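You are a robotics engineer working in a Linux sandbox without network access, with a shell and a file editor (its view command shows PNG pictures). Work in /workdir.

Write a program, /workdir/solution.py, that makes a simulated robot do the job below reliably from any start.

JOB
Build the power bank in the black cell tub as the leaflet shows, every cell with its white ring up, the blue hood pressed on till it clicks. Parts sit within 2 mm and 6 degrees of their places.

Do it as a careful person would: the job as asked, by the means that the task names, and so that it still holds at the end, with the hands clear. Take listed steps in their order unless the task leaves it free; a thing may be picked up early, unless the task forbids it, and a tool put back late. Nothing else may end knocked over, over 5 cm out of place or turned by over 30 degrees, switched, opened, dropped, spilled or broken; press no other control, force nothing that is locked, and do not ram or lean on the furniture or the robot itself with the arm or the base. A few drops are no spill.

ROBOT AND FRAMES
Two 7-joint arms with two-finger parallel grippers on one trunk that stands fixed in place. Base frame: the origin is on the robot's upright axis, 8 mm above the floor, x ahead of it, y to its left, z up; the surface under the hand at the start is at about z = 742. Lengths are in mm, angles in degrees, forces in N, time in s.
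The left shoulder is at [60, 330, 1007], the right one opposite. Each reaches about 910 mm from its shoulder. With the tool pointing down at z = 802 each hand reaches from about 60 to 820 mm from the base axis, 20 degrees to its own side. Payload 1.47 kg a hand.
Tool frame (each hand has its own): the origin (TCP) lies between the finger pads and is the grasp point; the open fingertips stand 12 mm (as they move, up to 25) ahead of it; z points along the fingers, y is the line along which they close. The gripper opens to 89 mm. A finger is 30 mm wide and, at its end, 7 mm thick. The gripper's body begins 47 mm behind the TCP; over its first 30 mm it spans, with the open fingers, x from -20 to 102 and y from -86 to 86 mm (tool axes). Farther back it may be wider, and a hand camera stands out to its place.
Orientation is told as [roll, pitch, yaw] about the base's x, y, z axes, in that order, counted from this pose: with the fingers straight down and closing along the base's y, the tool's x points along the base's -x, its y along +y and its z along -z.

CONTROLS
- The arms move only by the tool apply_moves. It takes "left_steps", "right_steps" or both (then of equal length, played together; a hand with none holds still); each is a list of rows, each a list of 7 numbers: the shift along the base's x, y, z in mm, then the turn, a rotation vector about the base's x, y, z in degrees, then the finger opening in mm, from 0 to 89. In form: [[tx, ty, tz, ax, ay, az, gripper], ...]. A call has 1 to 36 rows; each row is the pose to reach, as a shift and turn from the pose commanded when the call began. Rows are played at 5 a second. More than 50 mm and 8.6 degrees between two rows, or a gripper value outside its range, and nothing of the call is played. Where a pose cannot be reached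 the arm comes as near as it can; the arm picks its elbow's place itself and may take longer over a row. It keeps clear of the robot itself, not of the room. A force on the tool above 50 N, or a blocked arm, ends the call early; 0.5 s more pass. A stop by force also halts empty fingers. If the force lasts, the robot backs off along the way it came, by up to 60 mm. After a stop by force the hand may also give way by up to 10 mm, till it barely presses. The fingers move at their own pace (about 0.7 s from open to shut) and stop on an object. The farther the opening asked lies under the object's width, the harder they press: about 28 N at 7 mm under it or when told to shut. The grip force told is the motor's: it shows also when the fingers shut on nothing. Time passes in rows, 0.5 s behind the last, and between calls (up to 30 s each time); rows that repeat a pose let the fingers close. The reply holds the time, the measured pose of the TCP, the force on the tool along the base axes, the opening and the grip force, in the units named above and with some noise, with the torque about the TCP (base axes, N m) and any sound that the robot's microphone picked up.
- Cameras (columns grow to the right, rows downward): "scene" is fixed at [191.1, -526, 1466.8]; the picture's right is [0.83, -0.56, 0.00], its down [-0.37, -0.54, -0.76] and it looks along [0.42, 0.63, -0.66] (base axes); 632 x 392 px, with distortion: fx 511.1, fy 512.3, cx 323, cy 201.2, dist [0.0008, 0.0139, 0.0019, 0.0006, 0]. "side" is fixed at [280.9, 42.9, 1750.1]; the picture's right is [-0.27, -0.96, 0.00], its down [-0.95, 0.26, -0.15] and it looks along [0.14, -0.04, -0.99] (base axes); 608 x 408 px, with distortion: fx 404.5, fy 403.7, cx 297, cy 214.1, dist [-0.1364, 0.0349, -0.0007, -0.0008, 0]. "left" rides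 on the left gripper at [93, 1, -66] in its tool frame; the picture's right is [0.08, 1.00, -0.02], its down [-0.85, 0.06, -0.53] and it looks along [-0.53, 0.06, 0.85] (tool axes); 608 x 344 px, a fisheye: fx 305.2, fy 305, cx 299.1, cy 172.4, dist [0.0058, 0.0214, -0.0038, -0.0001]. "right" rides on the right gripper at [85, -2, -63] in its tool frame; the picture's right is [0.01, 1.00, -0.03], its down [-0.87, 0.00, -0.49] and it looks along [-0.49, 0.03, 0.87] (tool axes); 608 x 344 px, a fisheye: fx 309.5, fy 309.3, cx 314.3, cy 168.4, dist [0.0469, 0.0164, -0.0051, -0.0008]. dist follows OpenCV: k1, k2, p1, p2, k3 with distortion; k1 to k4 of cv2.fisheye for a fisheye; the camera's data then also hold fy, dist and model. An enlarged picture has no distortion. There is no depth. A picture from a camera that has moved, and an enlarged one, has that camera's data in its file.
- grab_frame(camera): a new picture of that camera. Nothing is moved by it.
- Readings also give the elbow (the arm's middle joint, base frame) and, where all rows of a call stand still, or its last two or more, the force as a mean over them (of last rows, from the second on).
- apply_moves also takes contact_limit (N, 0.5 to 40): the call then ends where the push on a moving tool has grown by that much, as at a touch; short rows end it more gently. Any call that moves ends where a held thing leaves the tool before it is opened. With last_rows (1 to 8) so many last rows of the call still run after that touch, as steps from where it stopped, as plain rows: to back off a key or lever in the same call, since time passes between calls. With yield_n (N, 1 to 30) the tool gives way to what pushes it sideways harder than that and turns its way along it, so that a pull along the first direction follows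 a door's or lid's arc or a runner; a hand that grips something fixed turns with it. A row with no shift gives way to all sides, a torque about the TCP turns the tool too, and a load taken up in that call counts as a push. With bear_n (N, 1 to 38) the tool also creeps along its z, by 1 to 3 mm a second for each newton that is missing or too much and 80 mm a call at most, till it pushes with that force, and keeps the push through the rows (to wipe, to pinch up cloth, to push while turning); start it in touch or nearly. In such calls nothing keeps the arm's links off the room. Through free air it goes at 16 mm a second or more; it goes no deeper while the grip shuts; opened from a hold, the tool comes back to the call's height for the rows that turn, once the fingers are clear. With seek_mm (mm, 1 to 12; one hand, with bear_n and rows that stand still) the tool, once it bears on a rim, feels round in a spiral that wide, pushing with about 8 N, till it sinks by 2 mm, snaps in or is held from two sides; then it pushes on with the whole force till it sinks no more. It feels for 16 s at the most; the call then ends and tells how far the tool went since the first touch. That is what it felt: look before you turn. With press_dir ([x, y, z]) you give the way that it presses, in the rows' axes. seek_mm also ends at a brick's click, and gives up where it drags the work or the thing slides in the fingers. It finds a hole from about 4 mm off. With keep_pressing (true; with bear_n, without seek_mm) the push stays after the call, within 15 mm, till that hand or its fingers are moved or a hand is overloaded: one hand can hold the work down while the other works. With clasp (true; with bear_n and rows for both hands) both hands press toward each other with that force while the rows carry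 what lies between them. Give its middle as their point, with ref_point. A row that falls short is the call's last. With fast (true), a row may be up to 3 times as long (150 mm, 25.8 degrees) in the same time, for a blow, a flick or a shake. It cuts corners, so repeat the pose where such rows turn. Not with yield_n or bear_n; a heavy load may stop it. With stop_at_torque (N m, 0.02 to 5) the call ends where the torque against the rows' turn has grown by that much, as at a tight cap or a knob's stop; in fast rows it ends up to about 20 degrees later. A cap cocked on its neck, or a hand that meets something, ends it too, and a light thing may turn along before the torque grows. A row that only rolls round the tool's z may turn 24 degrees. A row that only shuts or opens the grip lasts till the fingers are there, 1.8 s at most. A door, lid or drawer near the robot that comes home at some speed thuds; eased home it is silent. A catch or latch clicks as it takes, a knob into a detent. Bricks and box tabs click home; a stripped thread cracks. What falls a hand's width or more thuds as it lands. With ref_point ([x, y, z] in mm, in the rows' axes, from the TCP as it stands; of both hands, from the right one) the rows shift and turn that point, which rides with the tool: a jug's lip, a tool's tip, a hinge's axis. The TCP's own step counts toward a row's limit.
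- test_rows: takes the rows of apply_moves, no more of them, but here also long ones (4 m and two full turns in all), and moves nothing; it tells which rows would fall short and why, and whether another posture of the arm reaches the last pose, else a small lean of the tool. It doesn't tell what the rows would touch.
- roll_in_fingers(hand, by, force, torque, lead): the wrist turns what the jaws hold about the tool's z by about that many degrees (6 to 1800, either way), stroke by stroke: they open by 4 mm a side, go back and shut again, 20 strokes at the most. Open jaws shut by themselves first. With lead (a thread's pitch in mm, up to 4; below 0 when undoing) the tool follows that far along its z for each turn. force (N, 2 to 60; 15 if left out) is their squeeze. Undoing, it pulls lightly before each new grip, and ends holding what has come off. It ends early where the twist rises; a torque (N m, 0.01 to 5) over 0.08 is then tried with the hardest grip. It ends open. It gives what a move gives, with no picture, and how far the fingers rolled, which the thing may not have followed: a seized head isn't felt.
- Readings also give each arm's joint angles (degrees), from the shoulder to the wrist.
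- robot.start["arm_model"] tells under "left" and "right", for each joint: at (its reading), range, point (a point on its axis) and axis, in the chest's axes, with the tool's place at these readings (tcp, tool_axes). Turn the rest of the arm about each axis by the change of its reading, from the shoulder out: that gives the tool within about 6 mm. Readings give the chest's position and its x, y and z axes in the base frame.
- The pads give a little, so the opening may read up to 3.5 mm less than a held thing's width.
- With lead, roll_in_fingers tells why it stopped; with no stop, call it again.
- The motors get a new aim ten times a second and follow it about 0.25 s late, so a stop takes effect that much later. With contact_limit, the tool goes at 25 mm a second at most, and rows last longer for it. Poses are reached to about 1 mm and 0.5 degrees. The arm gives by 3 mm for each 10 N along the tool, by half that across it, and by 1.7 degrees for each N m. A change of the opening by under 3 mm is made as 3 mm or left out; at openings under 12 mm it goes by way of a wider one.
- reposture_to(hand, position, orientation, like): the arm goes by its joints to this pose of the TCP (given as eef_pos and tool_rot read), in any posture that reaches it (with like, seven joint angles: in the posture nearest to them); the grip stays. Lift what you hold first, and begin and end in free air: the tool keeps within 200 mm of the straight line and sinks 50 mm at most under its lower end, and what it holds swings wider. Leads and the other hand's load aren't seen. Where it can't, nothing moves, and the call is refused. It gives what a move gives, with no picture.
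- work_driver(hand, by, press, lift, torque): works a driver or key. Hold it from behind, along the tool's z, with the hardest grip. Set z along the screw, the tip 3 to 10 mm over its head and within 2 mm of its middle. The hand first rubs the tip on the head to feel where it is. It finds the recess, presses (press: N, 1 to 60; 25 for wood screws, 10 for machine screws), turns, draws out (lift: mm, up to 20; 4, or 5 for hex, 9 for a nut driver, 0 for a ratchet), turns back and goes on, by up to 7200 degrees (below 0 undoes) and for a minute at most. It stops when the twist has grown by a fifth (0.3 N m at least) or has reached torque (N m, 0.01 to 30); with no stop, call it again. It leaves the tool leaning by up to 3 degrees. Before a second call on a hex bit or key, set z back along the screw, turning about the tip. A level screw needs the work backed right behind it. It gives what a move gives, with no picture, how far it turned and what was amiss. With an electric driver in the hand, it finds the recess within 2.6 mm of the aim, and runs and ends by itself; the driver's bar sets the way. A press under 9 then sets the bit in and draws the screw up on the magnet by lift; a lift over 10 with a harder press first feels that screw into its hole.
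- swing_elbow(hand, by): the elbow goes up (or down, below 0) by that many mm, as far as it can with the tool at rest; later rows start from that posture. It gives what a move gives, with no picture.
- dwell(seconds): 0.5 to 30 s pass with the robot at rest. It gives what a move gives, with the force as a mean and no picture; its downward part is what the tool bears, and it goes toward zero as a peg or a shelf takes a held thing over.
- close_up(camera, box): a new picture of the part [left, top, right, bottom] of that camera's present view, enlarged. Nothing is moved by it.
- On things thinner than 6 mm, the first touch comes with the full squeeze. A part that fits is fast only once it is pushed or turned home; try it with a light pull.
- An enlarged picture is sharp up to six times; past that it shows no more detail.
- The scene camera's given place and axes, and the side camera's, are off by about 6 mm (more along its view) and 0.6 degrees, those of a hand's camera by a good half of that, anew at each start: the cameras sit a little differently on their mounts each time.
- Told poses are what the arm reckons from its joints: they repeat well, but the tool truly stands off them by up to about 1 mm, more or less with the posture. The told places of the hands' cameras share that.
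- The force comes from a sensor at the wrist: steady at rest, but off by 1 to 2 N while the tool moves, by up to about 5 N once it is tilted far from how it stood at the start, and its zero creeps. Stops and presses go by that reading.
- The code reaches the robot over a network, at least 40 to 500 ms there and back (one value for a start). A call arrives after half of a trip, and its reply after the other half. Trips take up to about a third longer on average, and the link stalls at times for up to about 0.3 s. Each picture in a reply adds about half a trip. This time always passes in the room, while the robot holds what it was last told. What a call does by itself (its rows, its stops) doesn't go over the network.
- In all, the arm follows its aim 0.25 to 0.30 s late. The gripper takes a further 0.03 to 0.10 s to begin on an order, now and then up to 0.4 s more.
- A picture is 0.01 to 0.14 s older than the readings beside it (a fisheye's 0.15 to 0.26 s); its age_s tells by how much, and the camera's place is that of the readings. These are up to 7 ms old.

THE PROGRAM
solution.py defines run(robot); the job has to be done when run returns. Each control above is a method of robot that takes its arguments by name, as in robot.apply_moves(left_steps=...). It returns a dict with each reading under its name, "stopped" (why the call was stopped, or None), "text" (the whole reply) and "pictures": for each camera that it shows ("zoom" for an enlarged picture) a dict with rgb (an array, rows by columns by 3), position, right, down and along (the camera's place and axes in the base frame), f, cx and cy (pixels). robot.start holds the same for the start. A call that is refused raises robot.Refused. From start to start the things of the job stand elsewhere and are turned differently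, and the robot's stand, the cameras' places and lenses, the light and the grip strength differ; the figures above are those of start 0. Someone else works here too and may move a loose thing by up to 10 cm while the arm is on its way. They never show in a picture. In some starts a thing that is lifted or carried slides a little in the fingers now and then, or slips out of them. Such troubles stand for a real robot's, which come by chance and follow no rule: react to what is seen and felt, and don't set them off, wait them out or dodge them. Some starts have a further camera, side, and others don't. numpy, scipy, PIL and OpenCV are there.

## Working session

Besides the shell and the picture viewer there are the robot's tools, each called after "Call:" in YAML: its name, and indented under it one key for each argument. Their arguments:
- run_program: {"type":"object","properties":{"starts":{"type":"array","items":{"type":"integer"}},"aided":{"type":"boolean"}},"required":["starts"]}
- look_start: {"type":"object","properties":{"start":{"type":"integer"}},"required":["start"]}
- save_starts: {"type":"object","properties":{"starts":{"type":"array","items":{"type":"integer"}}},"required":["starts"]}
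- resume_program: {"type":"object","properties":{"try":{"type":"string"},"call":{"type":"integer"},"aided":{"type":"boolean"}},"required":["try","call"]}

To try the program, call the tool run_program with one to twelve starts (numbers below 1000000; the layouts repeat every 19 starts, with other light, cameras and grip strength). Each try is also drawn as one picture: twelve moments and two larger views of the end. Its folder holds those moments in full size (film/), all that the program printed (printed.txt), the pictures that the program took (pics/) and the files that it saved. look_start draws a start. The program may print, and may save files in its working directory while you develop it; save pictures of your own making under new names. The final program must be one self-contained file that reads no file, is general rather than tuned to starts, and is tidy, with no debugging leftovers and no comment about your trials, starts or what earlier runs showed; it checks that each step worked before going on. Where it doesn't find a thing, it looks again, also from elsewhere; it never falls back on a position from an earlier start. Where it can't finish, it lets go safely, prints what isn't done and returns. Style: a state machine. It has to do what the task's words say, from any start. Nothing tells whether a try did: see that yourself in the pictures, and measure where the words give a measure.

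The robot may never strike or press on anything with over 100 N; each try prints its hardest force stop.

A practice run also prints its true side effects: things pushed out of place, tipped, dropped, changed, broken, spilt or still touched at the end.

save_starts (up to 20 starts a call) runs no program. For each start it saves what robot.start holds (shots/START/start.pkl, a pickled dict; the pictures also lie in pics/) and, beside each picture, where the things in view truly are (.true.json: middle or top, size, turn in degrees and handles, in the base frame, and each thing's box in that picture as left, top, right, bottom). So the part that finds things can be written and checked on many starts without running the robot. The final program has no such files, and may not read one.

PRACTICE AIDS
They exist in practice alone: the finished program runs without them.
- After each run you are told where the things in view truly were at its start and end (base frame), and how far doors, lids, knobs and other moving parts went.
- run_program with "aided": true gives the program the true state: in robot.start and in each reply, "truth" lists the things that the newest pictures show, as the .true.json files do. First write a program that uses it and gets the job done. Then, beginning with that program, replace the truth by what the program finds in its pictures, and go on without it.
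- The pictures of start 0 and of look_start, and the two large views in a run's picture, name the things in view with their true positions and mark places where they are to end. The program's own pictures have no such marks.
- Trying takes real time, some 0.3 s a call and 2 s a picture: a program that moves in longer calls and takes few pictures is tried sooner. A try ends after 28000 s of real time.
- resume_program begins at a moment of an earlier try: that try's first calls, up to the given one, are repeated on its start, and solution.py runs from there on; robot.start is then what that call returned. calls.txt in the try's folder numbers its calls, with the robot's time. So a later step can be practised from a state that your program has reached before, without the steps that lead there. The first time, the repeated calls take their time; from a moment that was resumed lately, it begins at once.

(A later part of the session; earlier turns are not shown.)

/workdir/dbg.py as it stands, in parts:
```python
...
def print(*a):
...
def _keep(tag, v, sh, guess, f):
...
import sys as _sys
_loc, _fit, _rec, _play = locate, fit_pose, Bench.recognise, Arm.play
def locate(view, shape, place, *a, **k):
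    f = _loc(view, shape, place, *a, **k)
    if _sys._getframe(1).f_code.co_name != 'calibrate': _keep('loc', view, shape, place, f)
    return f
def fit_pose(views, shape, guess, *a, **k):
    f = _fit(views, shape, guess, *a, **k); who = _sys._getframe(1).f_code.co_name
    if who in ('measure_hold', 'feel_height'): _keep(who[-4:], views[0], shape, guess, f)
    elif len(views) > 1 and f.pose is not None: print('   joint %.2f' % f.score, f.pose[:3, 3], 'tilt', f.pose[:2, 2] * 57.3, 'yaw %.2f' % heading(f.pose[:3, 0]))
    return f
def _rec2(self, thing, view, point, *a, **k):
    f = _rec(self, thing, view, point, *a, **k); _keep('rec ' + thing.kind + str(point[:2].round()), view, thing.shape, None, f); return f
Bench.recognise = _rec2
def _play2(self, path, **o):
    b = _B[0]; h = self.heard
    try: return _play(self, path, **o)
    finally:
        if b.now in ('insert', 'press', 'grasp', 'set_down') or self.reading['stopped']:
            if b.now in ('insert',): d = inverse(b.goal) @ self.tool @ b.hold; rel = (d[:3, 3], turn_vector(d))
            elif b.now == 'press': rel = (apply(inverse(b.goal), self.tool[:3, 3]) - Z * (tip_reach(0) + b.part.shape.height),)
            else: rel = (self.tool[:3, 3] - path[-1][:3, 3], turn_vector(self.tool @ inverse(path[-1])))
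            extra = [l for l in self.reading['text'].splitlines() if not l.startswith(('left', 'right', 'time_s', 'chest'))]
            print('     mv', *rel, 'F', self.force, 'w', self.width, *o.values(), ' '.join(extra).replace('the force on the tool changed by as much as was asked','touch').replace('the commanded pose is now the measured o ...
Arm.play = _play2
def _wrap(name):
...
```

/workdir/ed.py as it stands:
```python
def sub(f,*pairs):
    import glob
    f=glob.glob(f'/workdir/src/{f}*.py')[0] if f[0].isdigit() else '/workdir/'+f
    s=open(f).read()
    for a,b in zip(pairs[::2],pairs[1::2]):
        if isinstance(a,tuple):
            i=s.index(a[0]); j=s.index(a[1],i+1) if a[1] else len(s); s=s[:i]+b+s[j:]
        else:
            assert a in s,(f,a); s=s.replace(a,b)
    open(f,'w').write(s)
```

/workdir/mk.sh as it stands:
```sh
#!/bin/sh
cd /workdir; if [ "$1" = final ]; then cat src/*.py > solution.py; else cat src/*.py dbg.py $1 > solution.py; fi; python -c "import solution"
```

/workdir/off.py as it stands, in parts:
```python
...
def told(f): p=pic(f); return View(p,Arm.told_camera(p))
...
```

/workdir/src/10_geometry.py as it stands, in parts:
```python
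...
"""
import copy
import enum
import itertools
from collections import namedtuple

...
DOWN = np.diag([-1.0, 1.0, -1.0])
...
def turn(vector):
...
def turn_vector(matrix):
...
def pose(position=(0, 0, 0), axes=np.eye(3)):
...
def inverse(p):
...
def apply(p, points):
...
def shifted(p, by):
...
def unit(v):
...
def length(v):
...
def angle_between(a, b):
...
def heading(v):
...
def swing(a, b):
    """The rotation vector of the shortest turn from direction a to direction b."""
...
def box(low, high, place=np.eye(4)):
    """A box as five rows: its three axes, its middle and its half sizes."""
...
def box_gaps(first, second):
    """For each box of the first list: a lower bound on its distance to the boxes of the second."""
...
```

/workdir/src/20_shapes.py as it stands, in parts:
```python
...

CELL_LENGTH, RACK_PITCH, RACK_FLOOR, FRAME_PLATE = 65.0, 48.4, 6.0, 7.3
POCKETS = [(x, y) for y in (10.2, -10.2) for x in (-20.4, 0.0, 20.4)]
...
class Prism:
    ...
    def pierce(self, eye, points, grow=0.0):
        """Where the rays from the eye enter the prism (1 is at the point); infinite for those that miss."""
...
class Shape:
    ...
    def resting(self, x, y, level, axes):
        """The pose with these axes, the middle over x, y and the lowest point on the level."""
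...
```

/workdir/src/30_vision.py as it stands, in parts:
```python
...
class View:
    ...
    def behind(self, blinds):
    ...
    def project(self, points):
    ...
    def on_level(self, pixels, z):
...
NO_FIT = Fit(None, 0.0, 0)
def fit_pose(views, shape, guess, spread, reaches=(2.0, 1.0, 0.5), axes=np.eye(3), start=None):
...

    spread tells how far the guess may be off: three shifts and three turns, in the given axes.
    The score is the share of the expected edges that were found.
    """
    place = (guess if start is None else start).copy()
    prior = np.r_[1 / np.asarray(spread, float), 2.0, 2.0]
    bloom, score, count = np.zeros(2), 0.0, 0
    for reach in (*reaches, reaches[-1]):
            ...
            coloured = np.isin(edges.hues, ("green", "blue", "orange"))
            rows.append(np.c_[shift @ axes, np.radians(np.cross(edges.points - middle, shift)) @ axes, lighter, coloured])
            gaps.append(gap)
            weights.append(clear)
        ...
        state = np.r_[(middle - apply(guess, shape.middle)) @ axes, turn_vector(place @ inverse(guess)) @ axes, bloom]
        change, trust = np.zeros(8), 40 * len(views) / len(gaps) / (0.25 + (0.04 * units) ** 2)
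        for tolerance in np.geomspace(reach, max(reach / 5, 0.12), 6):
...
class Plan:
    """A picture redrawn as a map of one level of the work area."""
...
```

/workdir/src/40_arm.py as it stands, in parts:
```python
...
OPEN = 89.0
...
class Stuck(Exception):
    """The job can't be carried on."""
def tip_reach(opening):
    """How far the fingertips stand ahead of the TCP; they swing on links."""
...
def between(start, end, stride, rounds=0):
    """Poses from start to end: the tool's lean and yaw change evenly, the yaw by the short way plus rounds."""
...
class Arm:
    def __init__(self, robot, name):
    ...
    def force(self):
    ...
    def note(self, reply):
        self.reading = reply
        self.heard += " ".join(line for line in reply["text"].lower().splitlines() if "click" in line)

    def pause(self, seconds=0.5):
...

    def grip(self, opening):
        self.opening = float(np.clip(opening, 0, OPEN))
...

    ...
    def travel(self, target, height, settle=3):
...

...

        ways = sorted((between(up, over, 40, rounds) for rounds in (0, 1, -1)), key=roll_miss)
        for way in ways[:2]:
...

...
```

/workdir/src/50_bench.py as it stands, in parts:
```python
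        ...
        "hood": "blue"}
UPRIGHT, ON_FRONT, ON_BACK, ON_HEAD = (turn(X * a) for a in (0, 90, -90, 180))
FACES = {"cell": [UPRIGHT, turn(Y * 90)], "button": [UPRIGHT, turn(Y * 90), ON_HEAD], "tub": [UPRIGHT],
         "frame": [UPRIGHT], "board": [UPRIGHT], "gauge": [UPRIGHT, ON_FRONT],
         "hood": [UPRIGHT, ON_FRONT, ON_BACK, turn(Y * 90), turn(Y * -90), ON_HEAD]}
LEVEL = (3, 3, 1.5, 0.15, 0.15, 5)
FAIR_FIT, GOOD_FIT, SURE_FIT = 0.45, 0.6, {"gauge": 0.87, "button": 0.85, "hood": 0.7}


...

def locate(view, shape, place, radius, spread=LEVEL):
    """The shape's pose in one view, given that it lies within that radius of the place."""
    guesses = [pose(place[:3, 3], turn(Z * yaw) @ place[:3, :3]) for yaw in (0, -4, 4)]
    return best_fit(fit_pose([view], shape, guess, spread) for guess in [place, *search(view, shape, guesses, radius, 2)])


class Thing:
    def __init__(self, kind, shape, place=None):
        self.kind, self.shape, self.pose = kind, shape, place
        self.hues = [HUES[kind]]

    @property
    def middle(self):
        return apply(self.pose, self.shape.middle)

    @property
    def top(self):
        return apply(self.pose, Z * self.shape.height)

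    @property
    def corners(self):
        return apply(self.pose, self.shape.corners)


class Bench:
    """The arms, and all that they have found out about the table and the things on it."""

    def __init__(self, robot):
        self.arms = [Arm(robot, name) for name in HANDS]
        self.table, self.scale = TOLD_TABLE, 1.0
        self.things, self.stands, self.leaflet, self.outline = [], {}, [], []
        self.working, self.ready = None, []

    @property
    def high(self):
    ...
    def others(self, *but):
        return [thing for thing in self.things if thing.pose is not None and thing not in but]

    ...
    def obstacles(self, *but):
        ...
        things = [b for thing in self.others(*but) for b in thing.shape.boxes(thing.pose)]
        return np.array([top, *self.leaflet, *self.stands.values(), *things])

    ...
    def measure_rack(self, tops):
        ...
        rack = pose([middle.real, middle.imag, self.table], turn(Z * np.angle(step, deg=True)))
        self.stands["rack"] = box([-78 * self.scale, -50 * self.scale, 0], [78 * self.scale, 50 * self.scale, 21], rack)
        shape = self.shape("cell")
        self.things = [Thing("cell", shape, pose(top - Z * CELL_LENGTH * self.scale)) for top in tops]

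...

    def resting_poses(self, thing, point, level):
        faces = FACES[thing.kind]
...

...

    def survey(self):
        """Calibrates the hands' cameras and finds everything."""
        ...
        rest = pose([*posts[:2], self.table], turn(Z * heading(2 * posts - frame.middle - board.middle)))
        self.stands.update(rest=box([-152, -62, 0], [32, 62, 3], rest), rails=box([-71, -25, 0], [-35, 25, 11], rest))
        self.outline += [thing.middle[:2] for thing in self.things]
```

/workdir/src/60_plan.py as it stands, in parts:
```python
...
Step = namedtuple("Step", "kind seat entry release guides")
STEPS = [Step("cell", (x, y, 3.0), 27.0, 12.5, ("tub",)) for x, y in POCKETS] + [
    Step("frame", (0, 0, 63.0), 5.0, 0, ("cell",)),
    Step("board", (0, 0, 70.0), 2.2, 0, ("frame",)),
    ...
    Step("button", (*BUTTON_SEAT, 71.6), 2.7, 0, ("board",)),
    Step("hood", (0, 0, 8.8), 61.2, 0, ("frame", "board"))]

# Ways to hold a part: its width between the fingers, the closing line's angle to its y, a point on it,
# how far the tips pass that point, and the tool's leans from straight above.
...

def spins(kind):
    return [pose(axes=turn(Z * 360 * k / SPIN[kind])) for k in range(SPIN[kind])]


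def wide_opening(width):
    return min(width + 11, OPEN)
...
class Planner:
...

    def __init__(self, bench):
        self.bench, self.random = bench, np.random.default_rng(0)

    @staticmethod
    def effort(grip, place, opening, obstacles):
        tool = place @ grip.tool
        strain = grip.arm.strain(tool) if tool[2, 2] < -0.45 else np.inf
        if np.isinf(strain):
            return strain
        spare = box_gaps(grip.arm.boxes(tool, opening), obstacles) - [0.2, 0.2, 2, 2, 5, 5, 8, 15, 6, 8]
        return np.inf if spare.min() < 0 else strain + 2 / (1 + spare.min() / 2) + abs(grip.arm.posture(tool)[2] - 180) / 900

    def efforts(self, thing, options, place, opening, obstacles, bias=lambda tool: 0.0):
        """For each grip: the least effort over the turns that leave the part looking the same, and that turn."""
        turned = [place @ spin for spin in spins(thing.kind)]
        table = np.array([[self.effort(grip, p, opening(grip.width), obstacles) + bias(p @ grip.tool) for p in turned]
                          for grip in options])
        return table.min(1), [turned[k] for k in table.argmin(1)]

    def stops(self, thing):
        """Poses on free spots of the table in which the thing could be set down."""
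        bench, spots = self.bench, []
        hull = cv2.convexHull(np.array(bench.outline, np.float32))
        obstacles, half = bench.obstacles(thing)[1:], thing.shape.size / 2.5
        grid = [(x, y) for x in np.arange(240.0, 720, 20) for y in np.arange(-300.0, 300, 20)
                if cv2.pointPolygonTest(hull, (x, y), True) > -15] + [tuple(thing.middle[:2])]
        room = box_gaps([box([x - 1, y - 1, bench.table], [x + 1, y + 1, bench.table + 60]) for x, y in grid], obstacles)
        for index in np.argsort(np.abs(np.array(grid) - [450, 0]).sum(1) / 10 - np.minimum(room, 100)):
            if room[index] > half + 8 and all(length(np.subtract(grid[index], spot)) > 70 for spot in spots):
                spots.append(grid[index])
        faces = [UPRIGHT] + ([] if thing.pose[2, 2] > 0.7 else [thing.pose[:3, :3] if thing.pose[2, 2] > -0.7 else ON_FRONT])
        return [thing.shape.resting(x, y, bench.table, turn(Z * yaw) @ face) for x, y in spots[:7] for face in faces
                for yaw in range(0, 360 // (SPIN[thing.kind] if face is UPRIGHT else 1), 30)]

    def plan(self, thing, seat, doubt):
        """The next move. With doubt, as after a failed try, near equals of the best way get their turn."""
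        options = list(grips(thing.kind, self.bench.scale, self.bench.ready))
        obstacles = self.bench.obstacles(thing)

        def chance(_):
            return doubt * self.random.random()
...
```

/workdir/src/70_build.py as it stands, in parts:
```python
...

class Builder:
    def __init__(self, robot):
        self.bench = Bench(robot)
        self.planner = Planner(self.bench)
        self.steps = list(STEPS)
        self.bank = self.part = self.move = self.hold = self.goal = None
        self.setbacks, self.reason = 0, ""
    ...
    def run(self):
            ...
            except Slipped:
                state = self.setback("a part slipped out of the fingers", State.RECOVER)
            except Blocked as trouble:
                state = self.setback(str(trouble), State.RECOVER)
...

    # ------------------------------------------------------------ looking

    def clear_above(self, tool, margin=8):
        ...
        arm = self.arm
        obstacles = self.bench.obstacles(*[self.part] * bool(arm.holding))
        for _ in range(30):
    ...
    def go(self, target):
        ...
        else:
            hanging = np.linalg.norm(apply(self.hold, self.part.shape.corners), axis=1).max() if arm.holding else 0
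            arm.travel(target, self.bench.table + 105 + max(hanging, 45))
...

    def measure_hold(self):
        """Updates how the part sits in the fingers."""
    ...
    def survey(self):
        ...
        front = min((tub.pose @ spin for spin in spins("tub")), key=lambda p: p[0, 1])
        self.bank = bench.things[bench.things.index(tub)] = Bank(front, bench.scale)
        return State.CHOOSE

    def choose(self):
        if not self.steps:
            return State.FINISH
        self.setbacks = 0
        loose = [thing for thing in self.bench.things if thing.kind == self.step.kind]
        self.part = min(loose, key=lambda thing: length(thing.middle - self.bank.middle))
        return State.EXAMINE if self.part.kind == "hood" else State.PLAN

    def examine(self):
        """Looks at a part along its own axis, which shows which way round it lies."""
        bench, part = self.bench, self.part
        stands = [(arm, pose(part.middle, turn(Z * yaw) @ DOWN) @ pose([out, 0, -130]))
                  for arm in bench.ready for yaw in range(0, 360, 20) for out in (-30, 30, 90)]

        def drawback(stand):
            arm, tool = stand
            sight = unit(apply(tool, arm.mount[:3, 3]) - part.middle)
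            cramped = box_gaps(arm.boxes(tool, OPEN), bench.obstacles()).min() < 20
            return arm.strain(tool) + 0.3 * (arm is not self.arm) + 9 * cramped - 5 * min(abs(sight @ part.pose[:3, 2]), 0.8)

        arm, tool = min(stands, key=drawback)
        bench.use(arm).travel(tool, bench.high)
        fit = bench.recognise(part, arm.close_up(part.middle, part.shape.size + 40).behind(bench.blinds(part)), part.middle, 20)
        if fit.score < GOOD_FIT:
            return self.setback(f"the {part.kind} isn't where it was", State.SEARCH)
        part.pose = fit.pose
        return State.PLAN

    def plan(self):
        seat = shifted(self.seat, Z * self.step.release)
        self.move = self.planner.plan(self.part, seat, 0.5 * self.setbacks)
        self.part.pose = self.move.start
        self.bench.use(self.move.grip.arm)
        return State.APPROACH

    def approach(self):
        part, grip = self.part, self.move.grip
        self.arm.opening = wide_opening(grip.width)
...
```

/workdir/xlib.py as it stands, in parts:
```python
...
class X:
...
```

View /tmp/m.png

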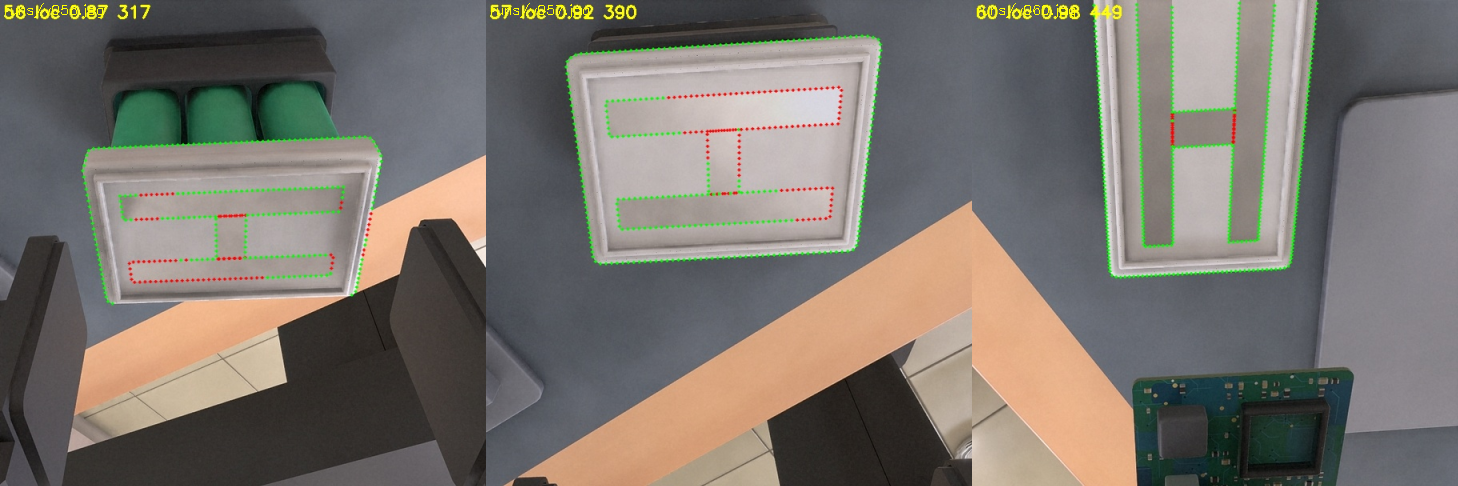

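```bash
cd /workdir && python - <<'E'
from ed import sub
sub('20',"65.0, 48.4, 6.0, 7.3","65.0, 48.1, 6.0, 7.3")
sub('30',
"""    The score is the share of the expected edges that were found.
""","""    The shape's size and the glare round its edges are fitted along with the pose.
    The score is the share of the expected edges that were found.
""",
"2.0, 2.0]\n    bloom, score, count = np.zeros(2)","2.0, 2.0, 1.2]\n    bloom, score, count = np.zeros(3)",
"""            rows.append(np.c_[shift @ axes, np.radians(np.cross(edges.points - middle, shift)) @ axes, lighter, coloured])
""","""            lever = edges.points - middle
            rows.append(np.c_[shift @ axes, np.radians(np.cross(lever, shift)) @ axes, lighter, coloured,
                              (lever * shift).sum(1) / 100])
""","np.zeros(8)","np.zeros(9)")
sub('40',
"""        self.heard += " ".join(line for line in reply["text"].lower().splitlines() if "click" in line)
""","""        self.heard += " ".join(line for line in reply["text"].lower().splitlines() if line.startswith("heard"))
""",
"    def grip(self, opening):",'''    def back_off(self, by):
        """Rises from a push; the arm springs back meanwhile, so it gets less far than told."""
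        with contextlib.suppress(Blocked):
            self.line(shifted(self.aim, by * Z), stride=8, settle=2)

    def grip(self, opening):''',
"between(up, over, 40, rounds)","between(up, over, 22 if self.holding else 40, rounds)")
sub('10',"import copy\n","import contextlib\nimport copy\n")
sub('50',
("UPRIGHT, ON_FRONT, ON_BACK","FAIR_FIT"),'''UPRIGHT, ON_FRONT, ON_BACK, ON_HEAD = (turn(X * a) for a in (0, 90, -90, 180))
ON_RIGHT, ON_LEFT = turn(Y * 90), turn(Y * -90)
FACES = {"cell": [UPRIGHT, ON_RIGHT], "button": [UPRIGHT, ON_RIGHT, ON_HEAD], "tub": [UPRIGHT], "frame": [UPRIGHT],
         "board": [UPRIGHT], "gauge": [UPRIGHT, ON_FRONT, ON_HEAD],
         "hood": [UPRIGHT, ON_FRONT, ON_BACK, ON_RIGHT, ON_LEFT, ON_HEAD]}
LEVEL, ASKEW = (4, 4, 3, 0.1, 0.1, 5), (4, 4, 3, 15, 15, 8)
''',
("def locate(","class Thing"),'''def locate(view, shape, place, radius, spread=LEVEL):
    """The shape's pose in one view, given that it lies within that radius of the place."""
    guesses = [pose(place[:3, 3], turn(Z * yaw) @ place[:3, :3]) for yaw in (0, -4, 4)]
    return best_fit(fit_pose([view], shape, guess, spread) for guess in [place, *search(view, shape, guesses, radius, 2)])


def or_askew(views, shape, fit):
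    """That fit, or a clearly better one in which the shape leans."""
    if fit.pose is None or fit.score > 0.9:
        return fit
    leaning = fit_pose(views, shape, fit.pose, ASKEW, (4.0, 3.0, 2.0, 1.0, 0.5))
    return leaning if leaning.score > fit.score + 0.1 else fit


def from_two_sides(views, shape, places):
    """One pose from those that fit the single views, which leave its distance open."""
    points = [apply(place, shape.middle) for place in places]
    across = [1.0005 * np.eye(3) - np.outer(*[unit(point - view.eye)] * 2) for view, point in zip(views, points)]
    meeting = np.linalg.solve(sum(across), sum(a @ point for a, point in zip(across, points)))
    if max(length(a @ (meeting - point)) for a, point in zip(across, points)) > 2.5:
        return NO_FIT
    return or_askew(views, shape, fit_pose(views, shape, shifted(places[0], meeting - points[0]), LEVEL))


def levelled(shape, place, within=2.0):
    """The pose, set square on a face if it is that near to it."""
    axis = max([*place[:3, :3].T, *-place[:3, :3].T], key=lambda axis: axis[2])
    if angle_between(axis, Z) > within:
        return place
    axes = turn(swing(axis, Z)) @ place[:3, :3]
    return pose(apply(place, shape.middle) - axes @ shape.middle, axes)


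''',
"        self.hues = [HUES[kind]]\n","        self.hues, self.held, self.examined = [HUES[kind]], False, kind != \"hood\"\n",
"if thing.pose is not None and thing not in but]","if thing.pose is not None and not thing.held and thing not in but]",
"*self.stands.values()","*itertools.chain(*self.stands.values())",
"""        self.stands["rack"] = box([-78 * self.scale, -50 * self.scale, 0], [78 * self.scale, 50 * self.scale, 21], rack)
""","""        pitch, half = abs(step), 13.5 * self.scale
        self.stands["rack"] = [box([-pitch - 29, -pitch / 2 - 25, 0], [pitch + 29, pitch / 2 + 25, 4], rack)] + [
            box([x - half, y - half, 0], [x + half, y + half, 20], rack)
            for x in (-pitch, 0, pitch) for y in (-pitch / 2, pitch / 2)]
""",
"self.stands.update(rest=box([-152, -62, 0], [32, 62, 3], rest), rails=box([-71, -25, 0], [-35, 25, 11], rest))",
'self.stands["rest"] = [box([-150, -58, 0], [30, 58, 3], rest), box([-71, -25, 0], [-35, 25, 11], rest)]',
("    def resting_poses","    def survey"),'''    def sightings(self, thing, view, point, radius, level):
        """How the thing, resting near that level on any of its faces, fits the picture round the point."""
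        fits = []
        for face in FACES[thing.kind]:
            on_end = abs(face[2, 2]) > 0.5 and len(thing.hues) == 1
            yaws = range(0, 360 if not on_end else 360 // SPIN[thing.kind] if SPIN[thing.kind] <= 2 else 1, 5)
            height = apply(thing.shape.resting(0, 0, level, face), thing.shape.middle)[2]
            x, y, _ = view.on_level(view.project(point), height)[0]
            for guess in search(view, thing.shape, [thing.shape.resting(x, y, level, turn(Z * a) @ face) for a in yaws], radius):
                fits.append(fit_pose([view], thing.shape, guess, (4, 4, 5, 0.1, 0.1, 6)))
        return [fit for fit in fits if fit.pose is not None]

    def spot(self, thing, arm, wide, near, thorough):
        """Tries the likeliest patches of a wide picture; gives the thing's pose, or None."""
        others = [other for other in self.others(thing) if not thorough or set(other.hues) & set(thing.hues)]
        plan = Plan(wide, self.table + min(thing.shape.height / 2 + 8, 30), [other.corners for other in others], self.leaflet)
        radius = 9 + thing.shape.size / 4
        patches = [plan.patches(hue, min(thing.shape.size * 0.8, 75), 4, near) for hue in thing.hues]
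        for point in (point for rank in itertools.zip_longest(*patches) for point in rank if point is not None):
            view = arm.close_up(point, thing.shape.size + 2 * radius).behind(self.blinds(thing))
            for level in (STAND_HEIGHT.get(thing.kind, 0), 30, 65)[:3 if thorough else 1]:
                fit = best_fit(self.sightings(thing, view, point, radius, self.table + level))
                fit = or_askew([view], thing.shape, fit) if fit.score > 0.3 else fit
                if fit.score > SURE_FIT.get(thing.kind, GOOD_FIT) and fit.seen > 60:
                    return fit.pose
        return None

    def find(self, things, arms, near):
        """Looks for the things from above, from one viewpoint after another, till all are found."""
        for thing in things:
            thing.pose = None
        for count, arm in enumerate(self.vantages(arms)):
            wide = arm.look()
            for thing in (thing for thing in things if thing.pose is None):
                thing.pose = self.spot(thing, arm, wide, near, count >= 2)
                near = near if thing.pose is None else (near + thing.middle) / 2
            if all(thing.pose is not None for thing in things):
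                return
        raise Stuck("not found: " + ", ".join(thing.kind for thing in things if thing.pose is None))

    def review(self, arms, missing, near):
        """Checks from above that the other things are where they were, and finds the missing one and all that aren't."""
        arm, lost = next(self.vantages(arms)), [missing]
        for thing in self.others(missing):
            view = arm.close_up(thing.middle, thing.shape.size + 30).behind(self.blinds(thing, missing))
            fit = locate(view, thing.shape, thing.pose, 4)
            if fit.score < 0.35 and fit.seen > 30:
                lost.append(thing)
        self.find(lost[::-1], arms, near)
        for thing in lost:
            thing.examined = False

    def examine(self, thing):
        """Looks at a thing from above and from toward one end, which shows on which face it lies; tells if it is there."""
        def drawback(arm, tool):
            stands = [tool @ pose([out, 0, 0]) for out in (-45, 45)]
            cramped = min(box_gaps(arm.boxes(stand, OPEN), self.obstacles()).min() for stand in stands) < 15
            eye = apply(stands[1], arm.mount[:3, 3])
            hidden = any(prism.pierce(apply(inverse(place), eye), apply(inverse(place), [thing.middle]), 8)[0] < 1
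                         for prism, place in self.blinds(thing))
            end_on = abs(tool[:3, 0] @ thing.pose[:3, 2])
            return sum(map(arm.strain, stands)) + 0.3 * (arm is not self.working) + 9 * cramped + 2 * hidden - 4 * end_on

        over = [*thing.middle[:2], max(self.table + 135, thing.middle[2] + 100)]
        arm, tool = min(((arm, pose(over, turn(Z * yaw) @ DOWN) @ pose([0, aside, 0])) for arm in self.ready
                         for yaw in range(0, 360, 30) for aside in (0, -50, 50)), key=lambda way: drawback(*way))
        views, fits = [], []
        self.use(arm).opening = OPEN
        for out in (-45, 45):
            arm.travel(tool @ pose([out, 0, 0]), over[2] if views else self.high)
            views.append(arm.close_up(thing.middle, thing.shape.size + 45).behind(self.blinds(thing)))
        for view, other in (views, views[::-1]):
            seen = self.sightings(thing, view, thing.middle, 20, thing.corners[:, 2].min())
            seen = sorted(seen, key=lambda fit: -fit.score)[:5] + [locate(view, thing.shape, thing.pose, 20, ASKEW)]
            for first in (fit for fit in seen if fit.score > 0.25):
                second = locate(other, thing.shape, first.pose, 20)
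                if second.score > 0.2:
                    fits.append(from_two_sides([view, other], thing.shape, [first.pose, second.pose]))
        fit = best_fit(fits)
        if fit.score > FAIR_FIT:
            thing.pose, thing.examined = levelled(thing.shape, fit.pose), True
        return thing.examined

''',
"FAIR_FIT, GOOD_FIT","STAND_HEIGHT = {\"cell\": 3, \"frame\": 6, \"board\": 12, \"gauge\": 12, \"button\": 12}\nFAIR_FIT, GOOD_FIT")
sub('60',
("# Ways to hold","def spins"),'''# Ways to hold a part, the best first. width: between the fingers. yaw: the closing line's angle to the part's y.
# point: what lies between the fingertips. aside: how far that is off their middle. past: how far they pass it.
Hold = namedtuple("Hold", "width yaw point leans aside past", defaults=((0,), 0, 0))
HOLDS = {
    "cell": [Hold(18.4, 0, (0, 0, 52)), Hold(18.4, 0, (0, 0, 46), (45, 60), 0, -4), Hold(18.4, 0, (0, 0, 34), (90,), 0, 6),
             Hold(18.4, 0, (0, 0, 60), (30, 60, 90), 0, 3), Hold(18.4, 0, (0, 0, 6), (90, 120), 0, 3)],
    "frame": [Hold(64.9, 90, (0, 0, 1.5)), Hold(44.5, 0, (0, 0, 1.5)), Hold(44.5, 0, (22, 0, 2.5)), Hold(64.9, 90, (0, 15, 3))],
    "board": [Hold(5.8, 0, (-7.5, 10, 5.5))],
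    "gauge": [Hold(22.0, 90, (0, -3.5, 3.7)), Hold(22.0, 90, (0, 0, 3.7), (90, -90), -11.5, 3.5),
              Hold(22.0, 90, (0, 0, 3), (180,), -11)],
    "button": [Hold(7.4, 0, (0, 0, 8.7)), Hold(7.4, 0, (5, 0, 8.7)), Hold(11.0, 0, (0, 0, 4), (90,), -11.5, 3.5),
               Hold(11.0, 0, (0, 0, 6), (180,), -11)],
    "hood": [Hold(48.6, 0, (0, 0, 54)), Hold(69.0, 90, (0, 0, 54), (0, 30, 45, 60, -30, -45, -60), 0, 3),
             Hold(69.0, 90, (0, 0, 40), (90, -90)), Hold(48.6, 0, (0, 0, 54), (45, -45, 90, -90), 0, -6),
             Hold(69.0, 90, (0, 0, 20), (135, -135, 180))],
}
SELF_RIGHTING = {"gauge": 26.0, "button": 28.0}  # let go at this lean, they settle on the face below
Grip = namedtuple("Grip", "arm tool width upright rank")
Move = namedtuple("Move", "grip start end final")


def grips(kind, scale, arms):
    for arm, (rank, hold), flip in itertools.product(arms, enumerate(HOLDS[kind]), (0, 180)):
        for lean in hold.leans:
            axes = turn(Z * hold.yaw) @ turn(Y * lean) @ turn(Z * flip) @ DOWN
            tcp = np.array(hold.point) * scale + axes @ [-hold.aside, 0, hold.past - tip_reach(hold.width * scale)]
            yield Grip(arm, pose(tcp, axes), hold.width * scale, lean == 0, rank)


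''',
("    def __init__(self, bench):",None),'''    def __init__(self, bench):
        self.bench, self.random = bench, np.random.default_rng(0)
        self.grips = {kind: list(grips(kind, bench.scale, bench.ready)) for kind in HOLDS}

    @staticmethod
    def effort(grip, place, opening, obstacles):
        tool = place @ grip.tool
        strain = grip.arm.strain(tool) if tool[2, 2] < -0.35 and abs(tool[2, 1]) < 0.6 else np.inf
        if np.isinf(strain):
            return strain
        spare = (box_gaps(grip.arm.boxes(tool, opening), obstacles) - [-0.7, -0.7, 2, 2, 5, 5, 8, 15, 6, 8]).min()
        return np.inf if spare < 0 else strain + 2 / (1 + spare / 3) + abs(grip.arm.posture(tool)[2] - 180) / 900

    def efforts(self, thing, place, opening, obstacles, bias=lambda tool: 0.0, eased=lambda place, grip: place):
        """For each grip: the least effort over the turns that leave the part looking the same, and the part's pose."""
        results = []
        for grip in self.grips[thing.kind]:
            places = [eased(place @ spin, grip) for spin in spins(thing.kind)]
            efforts = [self.effort(grip, p, opening(grip.width), obstacles) + bias(p @ grip.tool) for p in places]
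            results.append((min(efforts) + 0.15 * grip.rank, places[np.argmin(efforts)]))
        return np.array([effort for effort, _ in results]), [place for _, place in results]

    def stops(self, thing):
        """Poses on free spots of the table in which the thing could be set down."""
        bench, spots = self.bench, []
        hull = cv2.convexHull(np.array(bench.outline, np.float32))
        grid = np.array([(x, y) for x in np.arange(240.0, 720, 15) for y in np.arange(-300.0, 300, 15)
                         if cv2.pointPolygonTest(hull, (x, y), True) > -25])
        posts = [box([x - 1, y - 1, bench.table], [x + 1, y + 1, bench.table + 60]) for x, y in grid]
        room = box_gaps(posts, bench.obstacles(thing)[1:])
        for index in np.argsort(np.abs(grid - [480, 0]).sum(1) / 8 - np.minimum(room, 90)):
            if room[index] > thing.shape.size / 2.5 + 6 and all(length(grid[index] - spot) > 70 for spot in spots):
                spots.append(grid[index])
        lying = min(FACES[thing.kind], key=lambda face: 9 * abs(face[2, 2]) - face[2] @ thing.pose[2, :3])
        faces = [UPRIGHT] if thing.pose[2, 2] > 0.7 else [UPRIGHT, lying]
        return [thing.shape.resting(x, y, bench.table, turn(Z * yaw) @ face) for x, y in spots[:6] for face in faces
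                for yaw in range(0, 360 // (SPIN[thing.kind] if face is UPRIGHT else 1), 30)]

    def plan(self, thing, seat, doubt, held_by=None):
        """The next move. With doubt, as after a failed try, near equals of the best way get their turn."""
        options, obstacles = self.grips[thing.kind], self.bench.obstacles(thing)

        def chance(_):
            return doubt * self.random.random()

        def from_the_front(tool):
            return chance(tool) + (0.6 * (1 + tool[:3, 0] @ seat[:3, 1]) if thing.kind == "cell" else 0)

        def eased(place, grip):
            lean = swing((place @ grip.tool)[:3, 2], -Z)
            if thing.kind not in SELF_RIGHTING or length(lean) < 60:
                return place
            axes = turn(unit(lean) * SELF_RIGHTING[thing.kind]) @ place[:3, :3]
            return thing.shape.resting(*apply(place, thing.shape.middle)[:2], self.bench.table, axes)

        taking, starts = self.efforts(thing, thing.pose, wide_opening, obstacles, chance)
        taking += [0.3 * (grip.arm is not self.bench.working) for grip in options]
        if held_by:
            taking = np.array([0 if grip is held_by else np.inf for grip in options])
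        seating, ends = self.efforts(thing, seat, narrow_opening, obstacles, from_the_front)
        seating += [0 if grip.upright else np.inf for grip in options]
        best = (taking + seating).argmin()
        stops = [] if taking[best] + seating[best] < 2 * self.REGRIP else self.stops(thing)
        if stops:
            setting, places = zip(*(self.efforts(thing, stop, narrow_opening, obstacles, eased=eased) for stop in stops))
            retaking = np.array([self.efforts(thing, stop, wide_opening, obstacles)[0] for stop in stops])
            onward = seating
            for _ in range(3):
                by_stop = np.array(setting) + (retaking + onward).min(1, keepdims=True) + self.REGRIP
                onward = np.minimum(seating, by_stop.min(0))
            best = (taking + onward).argmin()
            if taking[best] + onward[best] < taking[best] + seating[best]:
                return Move(options[best], starts[best], places[by_stop[:, best].argmin()][best], False)
        if np.isinf(taking[best] + seating[best]):
            raise Stuck(f"no hand can bring the {thing.kind} to its seat")
        return Move(options[best], starts[best], ends[best], True)
''',
"def spins(kind):","@functools.cache\ndef spins(kind):",
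"27.0, 12.5,","27.0, 14.5,",'5.0, 0, ("cell",))','5.0, 0, ("tub", "cell"))',
'''61.2, 0, ("frame", "board"))''','''61.2, 0, ("frame", "board", "gauge", "button"))''')
sub('10',"import itertools\n","import functools\nimport itertools\n")
sub('70',
("STILL =","class Builder"),"\n\n",
"        self.planner = Planner(self.bench)\n","",
"self.bank = self.part =","self.planner = self.bank = self.part = self.missing =",
"""                state = self.setback("a part slipped out of the fingers", State.RECOVER)
""","""                self.part.held, self.missing = False, self.part
                self.part.pose = self.arm.tool @ self.hold
                state = self.setback(f"the {self.part.kind} slipped out of the fingers", State.RECOVER)
""",
"    # ------------------------------------------------------------ looking",'''    def lose(self, thing):
        self.missing = thing
        return self.setback(f"the {thing.kind} isn't where it was", State.SEARCH)

    # ------------------------------------------------------------ looking''',
"self.bench.obstacles(*[self.part] * bool(arm.holding))","self.bench.obstacles()",
("            hanging =","    def measure_hold"),'''            hanging = max(p[2, 3] - apply(p @ self.hold, self.part.shape.corners)[:, 2].min()
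                          for p in between(arm.aim, target, 1000)) if arm.holding else 0
            arm.travel(target, self.bench.table + 100 + max(hanging, 35))

    def measure(self, shape, place, tool, blinds, order=(1, 0)):
        """Looks at a shape from two places near the tool pose, which moves with it; gives its fit and the views."""
        relative, views, places = inverse(place) @ tool, [], []
        aside = np.clip(self.arm.mount[0, 3] - 10 - apply(inverse(relative), shape.corners)[:, 0].max(), 25, 55)
        for far in order:
            self.go(self.clear_above(place @ relative @ pose([-aside * far, 0, -14 - 46 * far])))
            views.append(self.arm.close_up(apply(place, shape.middle), shape.size + 24).behind(blinds))
            fit = locate(views[-1], shape, place, 12)
            if fit.score < 0.3 or fit.seen < 25:
                return NO_FIT, views
            place = fit.pose
            places.append(place)
        return from_two_sides(views, shape, places), views

''',
("        self.bank = bench.things[bench",None),'''        self.bank = bench.things[bench.things.index(tub)] = Bank(front, bench.scale)
        self.planner = Planner(bench)
        return State.CHOOSE

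    def choose(self):
        if not self.steps:
            return State.FINISH
        self.setbacks = 0
        loose = [thing for thing in self.bench.things if thing.kind == self.step.kind]
        self.part = min(loose, key=lambda thing: length(thing.middle - self.bank.middle))
        return State.PLAN

    def examine(self):
        return State.PLAN if self.bench.examine(self.part) else self.lose(self.part)

    def plan(self):
        part, seat = self.part, shifted(self.seat, Z * self.step.release)
        if part.held:
            self.move = self.planner.plan(part, seat, 0.5 * self.setbacks, self.move.grip)
            return State.ALIGN if self.move.final else State.SET_DOWN
        if not part.examined:
            return State.EXAMINE
        part.pose = turned_like(part.kind, part.pose, pose(axes=ON_RIGHT) if abs(part.pose[2, 2]) < 0.9 else part.pose)
        self.move = self.planner.plan(part, seat, 0.5 * self.setbacks)
        part.pose = self.move.start
        self.bench.use(self.move.grip.arm)
        return State.APPROACH

    def approach(self):
        part, grip = self.part, self.move.grip
        self.arm.opening = wide_opening(grip.width)
        fit, _ = self.measure(part.shape, part.pose, part.pose @ grip.tool, self.bench.blinds(part))
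        if fit.score < FAIR_FIT or length(apply(fit.pose, part.shape.middle) - part.middle) > 16:
            return self.lose(part)
        part.pose = levelled(part.shape, turned_like(part.kind, fit.pose, part.pose))
        return State.GRASP

    def grasp(self):
        arm, part, grip = self.arm, self.part, self.move.grip
        tool = part.pose @ grip.tool
        self.go(self.clear_above(tool, 3))
        if arm.line(shifted(tool, 4 * Z), shifted(tool, 2 * Z), tool, stride=5, settle=1, contact_limit=4) \\
                and arm.tool[2, 3] - tool[2, 3] > 1.5:
            part.examined = False
            return self.setback(f"the fingers met something on their way to the {part.kind}", State.RECOVER)
        self.hold = inverse(arm.tool) @ part.pose
        self.hold[1, 3] = inverse(grip.tool)[1, 3]
        arm.grip(max(grip.width - 8, 0))
        if not -4 < arm.width - grip.width < 2.5:
            part.examined = False
            return self.setback(f"the fingers didn't get the {part.kind}", State.RECOVER)
        arm.holding, arm.load, part.held = grip.width - 4.5, part.shape.blinds(self.hold), True
        arm.line(shifted(tool, 25 * Z), stride=8)
        return State.ALIGN if self.move.final else State.SET_DOWN

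    def align(self):
        bank, step = self.bank, self.step
        spin = min(spins(step.kind), key=lambda spin: length(turn_vector(self.seat @ spin @ inverse(self.move.end))))
        tool = shifted(self.seat @ spin @ inverse(self.hold), Z * step.entry * self.bench.scale)
        guide = bank.shape_of(step.guides)
        fit, _ = self.measure(guide, bank.pose, tool, self.bench.blinds(bank) + bank.blinds_for(step.guides))
        if fit.score < FAIR_FIT:
            return self.lose(bank)
        bank.pose = levelled(guide, fit.pose)
        self.measure_hold()
        self.goal = self.seat @ spin
        return State.INSERT

    def insert(self):
        arm, step, scale = self.arm, self.step, self.bench.scale
        seated, entry = self.goal @ inverse(self.hold), step.entry * scale
        arm.heard = ""
        arm.line(shifted(seated, Z * (arm.aim[2, 3] - seated[2, 3])), stride=5)
        arm.line(shifted(seated, Z * (entry + 2.5)), stride=4, settle=2, contact_limit=4)
        arm.line(shifted(seated, Z * (entry - 3.5)), stride=0.8, settle=1, contact_limit=4)
        if arm.tool[2, 3] - seated[2, 3] > entry - 1.2:
            arm.play([arm.aim] * 3, bear_n=8, seek_mm=3)
        if arm.tool[2, 3] - seated[2, 3] > 1.0:
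            arm.line(shifted(arm.aim, Z * (seated[2, 3] + (step.release or -1.0) - arm.tool[2, 3])), stride=2, settle=1, contact_limit=6)
        self.let_go()
        return State.CHECK

    def let_go(self):
        arm, part = self.arm, self.part
        if arm.force[2] > 2:
            arm.back_off(0.3 * arm.force[2] - 0.3)
        part.pose, part.held = arm.tool @ self.hold, False
        arm.holding, arm.load = False, []
        arm.grip(narrow_opening(self.move.grip.width))
        arm.line(self.clear_above(shifted(arm.aim, 8 * Z)), stride=8)

    def set_down(self):
        arm = self.arm
        self.go(shifted(self.move.end @ inverse(self.hold), 20 * Z))
        self.measure_hold()
        tool = self.move.end @ inverse(self.hold)
        if not arm.line(shifted(tool, 4 * Z), stride=4, settle=2, contact_limit=5):
            arm.line(shifted(tool, -3 * Z), stride=0.8, contact_limit=3)
        self.let_go()
        self.part.examined = False
        return State.PLAN

    def check(self):
        part, bank, step = self.part, self.bank, self.step
        fit, views = self.measure(part.shape, self.goal, self.goal @ inverse(self.hold), self.bench.blinds(part), (0, 1))
        if fit.score < FAIR_FIT:
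            return self.lose(part)
        off = inverse(self.goal) @ fit.pose
        print("RESULT", step.kind, off[:3, 3].round(2), turn_vector(off).round(1), round(fit.score, 2))
        part.pose = fit.pose
        if step.kind == "hood":
            return State.PRESS
        if off[2, 3] > 1.5 or length(off[:2, 3]) > 3.5:
            return self.setback(f"the {part.kind} doesn't sit in its place", State.PLAN)
        self.bench.things.remove(part)
        bank.add(step.kind, step.seat)
        self.steps.pop(0)
        return State.CHOOSE

    def press(self):
        arm, part = self.arm, self.part
        tool = min((pose(part.top + Z * tip_reach(0), self.goal[:3, :3] @ turn(Z * yaw) @ DOWN) for yaw in (90, -90)), key=arm.strain)
        arm.opening = 0.0
        self.go(shifted(tool, 20 * Z))
        free = arm.force
        arm.line(shifted(tool, -3 * Z), stride=2, contact_limit=4)
        for _ in range(16):
            push = arm.force - free
            if "snap" in arm.heard and push[2] > 10 or push[2] > 41:
                break
            arm.aim = arm.tool
            arm.play([shifted(arm.aim, [0.12 * push[0], 0.12 * push[1], -2.0 if push[2] < 34 else -1.0])] * 2)
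        arm.back_off(45)
        self.steps.pop(0)
        return State.CHOOSE

    def search(self):
        missing, self.missing = self.missing, None
        self.bench.review([self.arm] if self.part.held else self.bench.ready, missing, missing.middle)
        return State.PLAN

    def recover(self):
        arm = self.arm
        if length(arm.force) > 8:
            arm.back_off(0.3 * length(arm.force))
        if not arm.holding and self.move:
            arm.grip(wide_opening(self.move.grip.width))
        arm.back_off(max(10, self.bench.table + 160 - arm.aim[2, 3]))
        return State.SURVEY if not self.bank else State.SEARCH if self.missing else State.PLAN

    def finish(self):
        self.bench.park(self.arm)
        print("The power bank is built.")
        return State.DONE

    def give_up(self):
        print("Not done:", ", ".join(step.kind for step in self.steps), "-", self.reason)
        return State.DONE


def run(robot):
    Builder(robot).run()
''')
sub('60',"def wide_opening",'''def turned_like(kind, place, like):
    """A round part's pose, turned about its own axis to be nearest to the other pose."""
    if SPIN[kind] <= 2:
        return place
    return place @ pose(axes=turn(Z * heading(place[:3, :3].T @ like[:3, 0])))


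def wide_opening''')
sub('dbg.py',"Bench.recognise, Arm.play","Bench.sightings, Arm.play",
"if _sys._getframe(1).f_code.co_name != 'calibrate': _keep('loc', view, shape, place, f)","who = _sys._getframe(1).f_code.co_name\n    if who == 'measure' or who == 'review' and f.score < .5: _keep('loc' if who == 'measure' else 'rev', view, shape, place, f)",
("    elif len(views) > 1","def _play2"),'''    return f
_two, _best = from_two_sides, best_fit
def from_two_sides(views, shape, places):
    f = _two(views, shape, places)
    if _sys._getframe(1).f_code.co_name == 'measure':
        print('   joint %.2f' % f.score, *(() if f.pose is None else (f.pose[:3, 3], 'axis', f.pose[:3, 2], 'yaw %.2f' % heading(f.pose[:3, 0]))))
    return f
def best_fit(fits):
    f = _best(fits); fr = _sys._getframe(1)
    if fr.f_code.co_name == 'examine':
        for v in fr.f_locals['views']: _keep('exa', v, fr.f_locals['thing'].shape, None, f)
        for g in sorted(fr.f_locals['fits'], key=lambda g: -g.score)[:8:2]:
            if g.pose is not None: print('    hyp %.2f' % g.score, g.seen, apply(g.pose, fr.f_locals['thing'].shape.middle).round(), g.pose[:3, 2])
    return f
def _rec2(self, thing, view, point, *a, **k):
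    f = _rec(self, thing, view, point, *a, **k)
    if _sys._getframe(1).f_code.co_name == 'spot': _keep('rec ' + thing.kind + str(point[:2].round()), view, thing.shape, None, _best(f))
    return f
Bench.sightings = _rec2
''')
E
./mk.sh
cat > rs.py <<'E'
import sys,glob,re
for d in sorted(glob.glob(f'/workdir/runs/{sys.argv[1]}_*'),key=lambda d:int(d.split('start')[1])):
    L=open(d+'/log.txt').read().splitlines(); o=[]
    for l in L:
        if l.startswith('RESULT'):
            x=[float(v) for v in re.findall(r'-?\d+\.?\d*',l)]; o.append(l.split()[1][:2]+'%+.1f'%x[2]+('(%.1f)'%(x[0]**2+x[1]**2)**.5 if x[0]**2+x[1]**2>1.5 else ''))
        elif 'Setback' in l: o.append('<'+l[9:].replace('the ','')[:22]+'>')
        elif l.startswith('SET_DOWN'): o.append('down')
        elif ' 8 3 ' in l: o.append('SEEK')
        elif 'snap' in l: o.append('snap')
    print(d.split('_')[-1],*o,'|',L[-1][:90])
E
```

```text
(no output)
```

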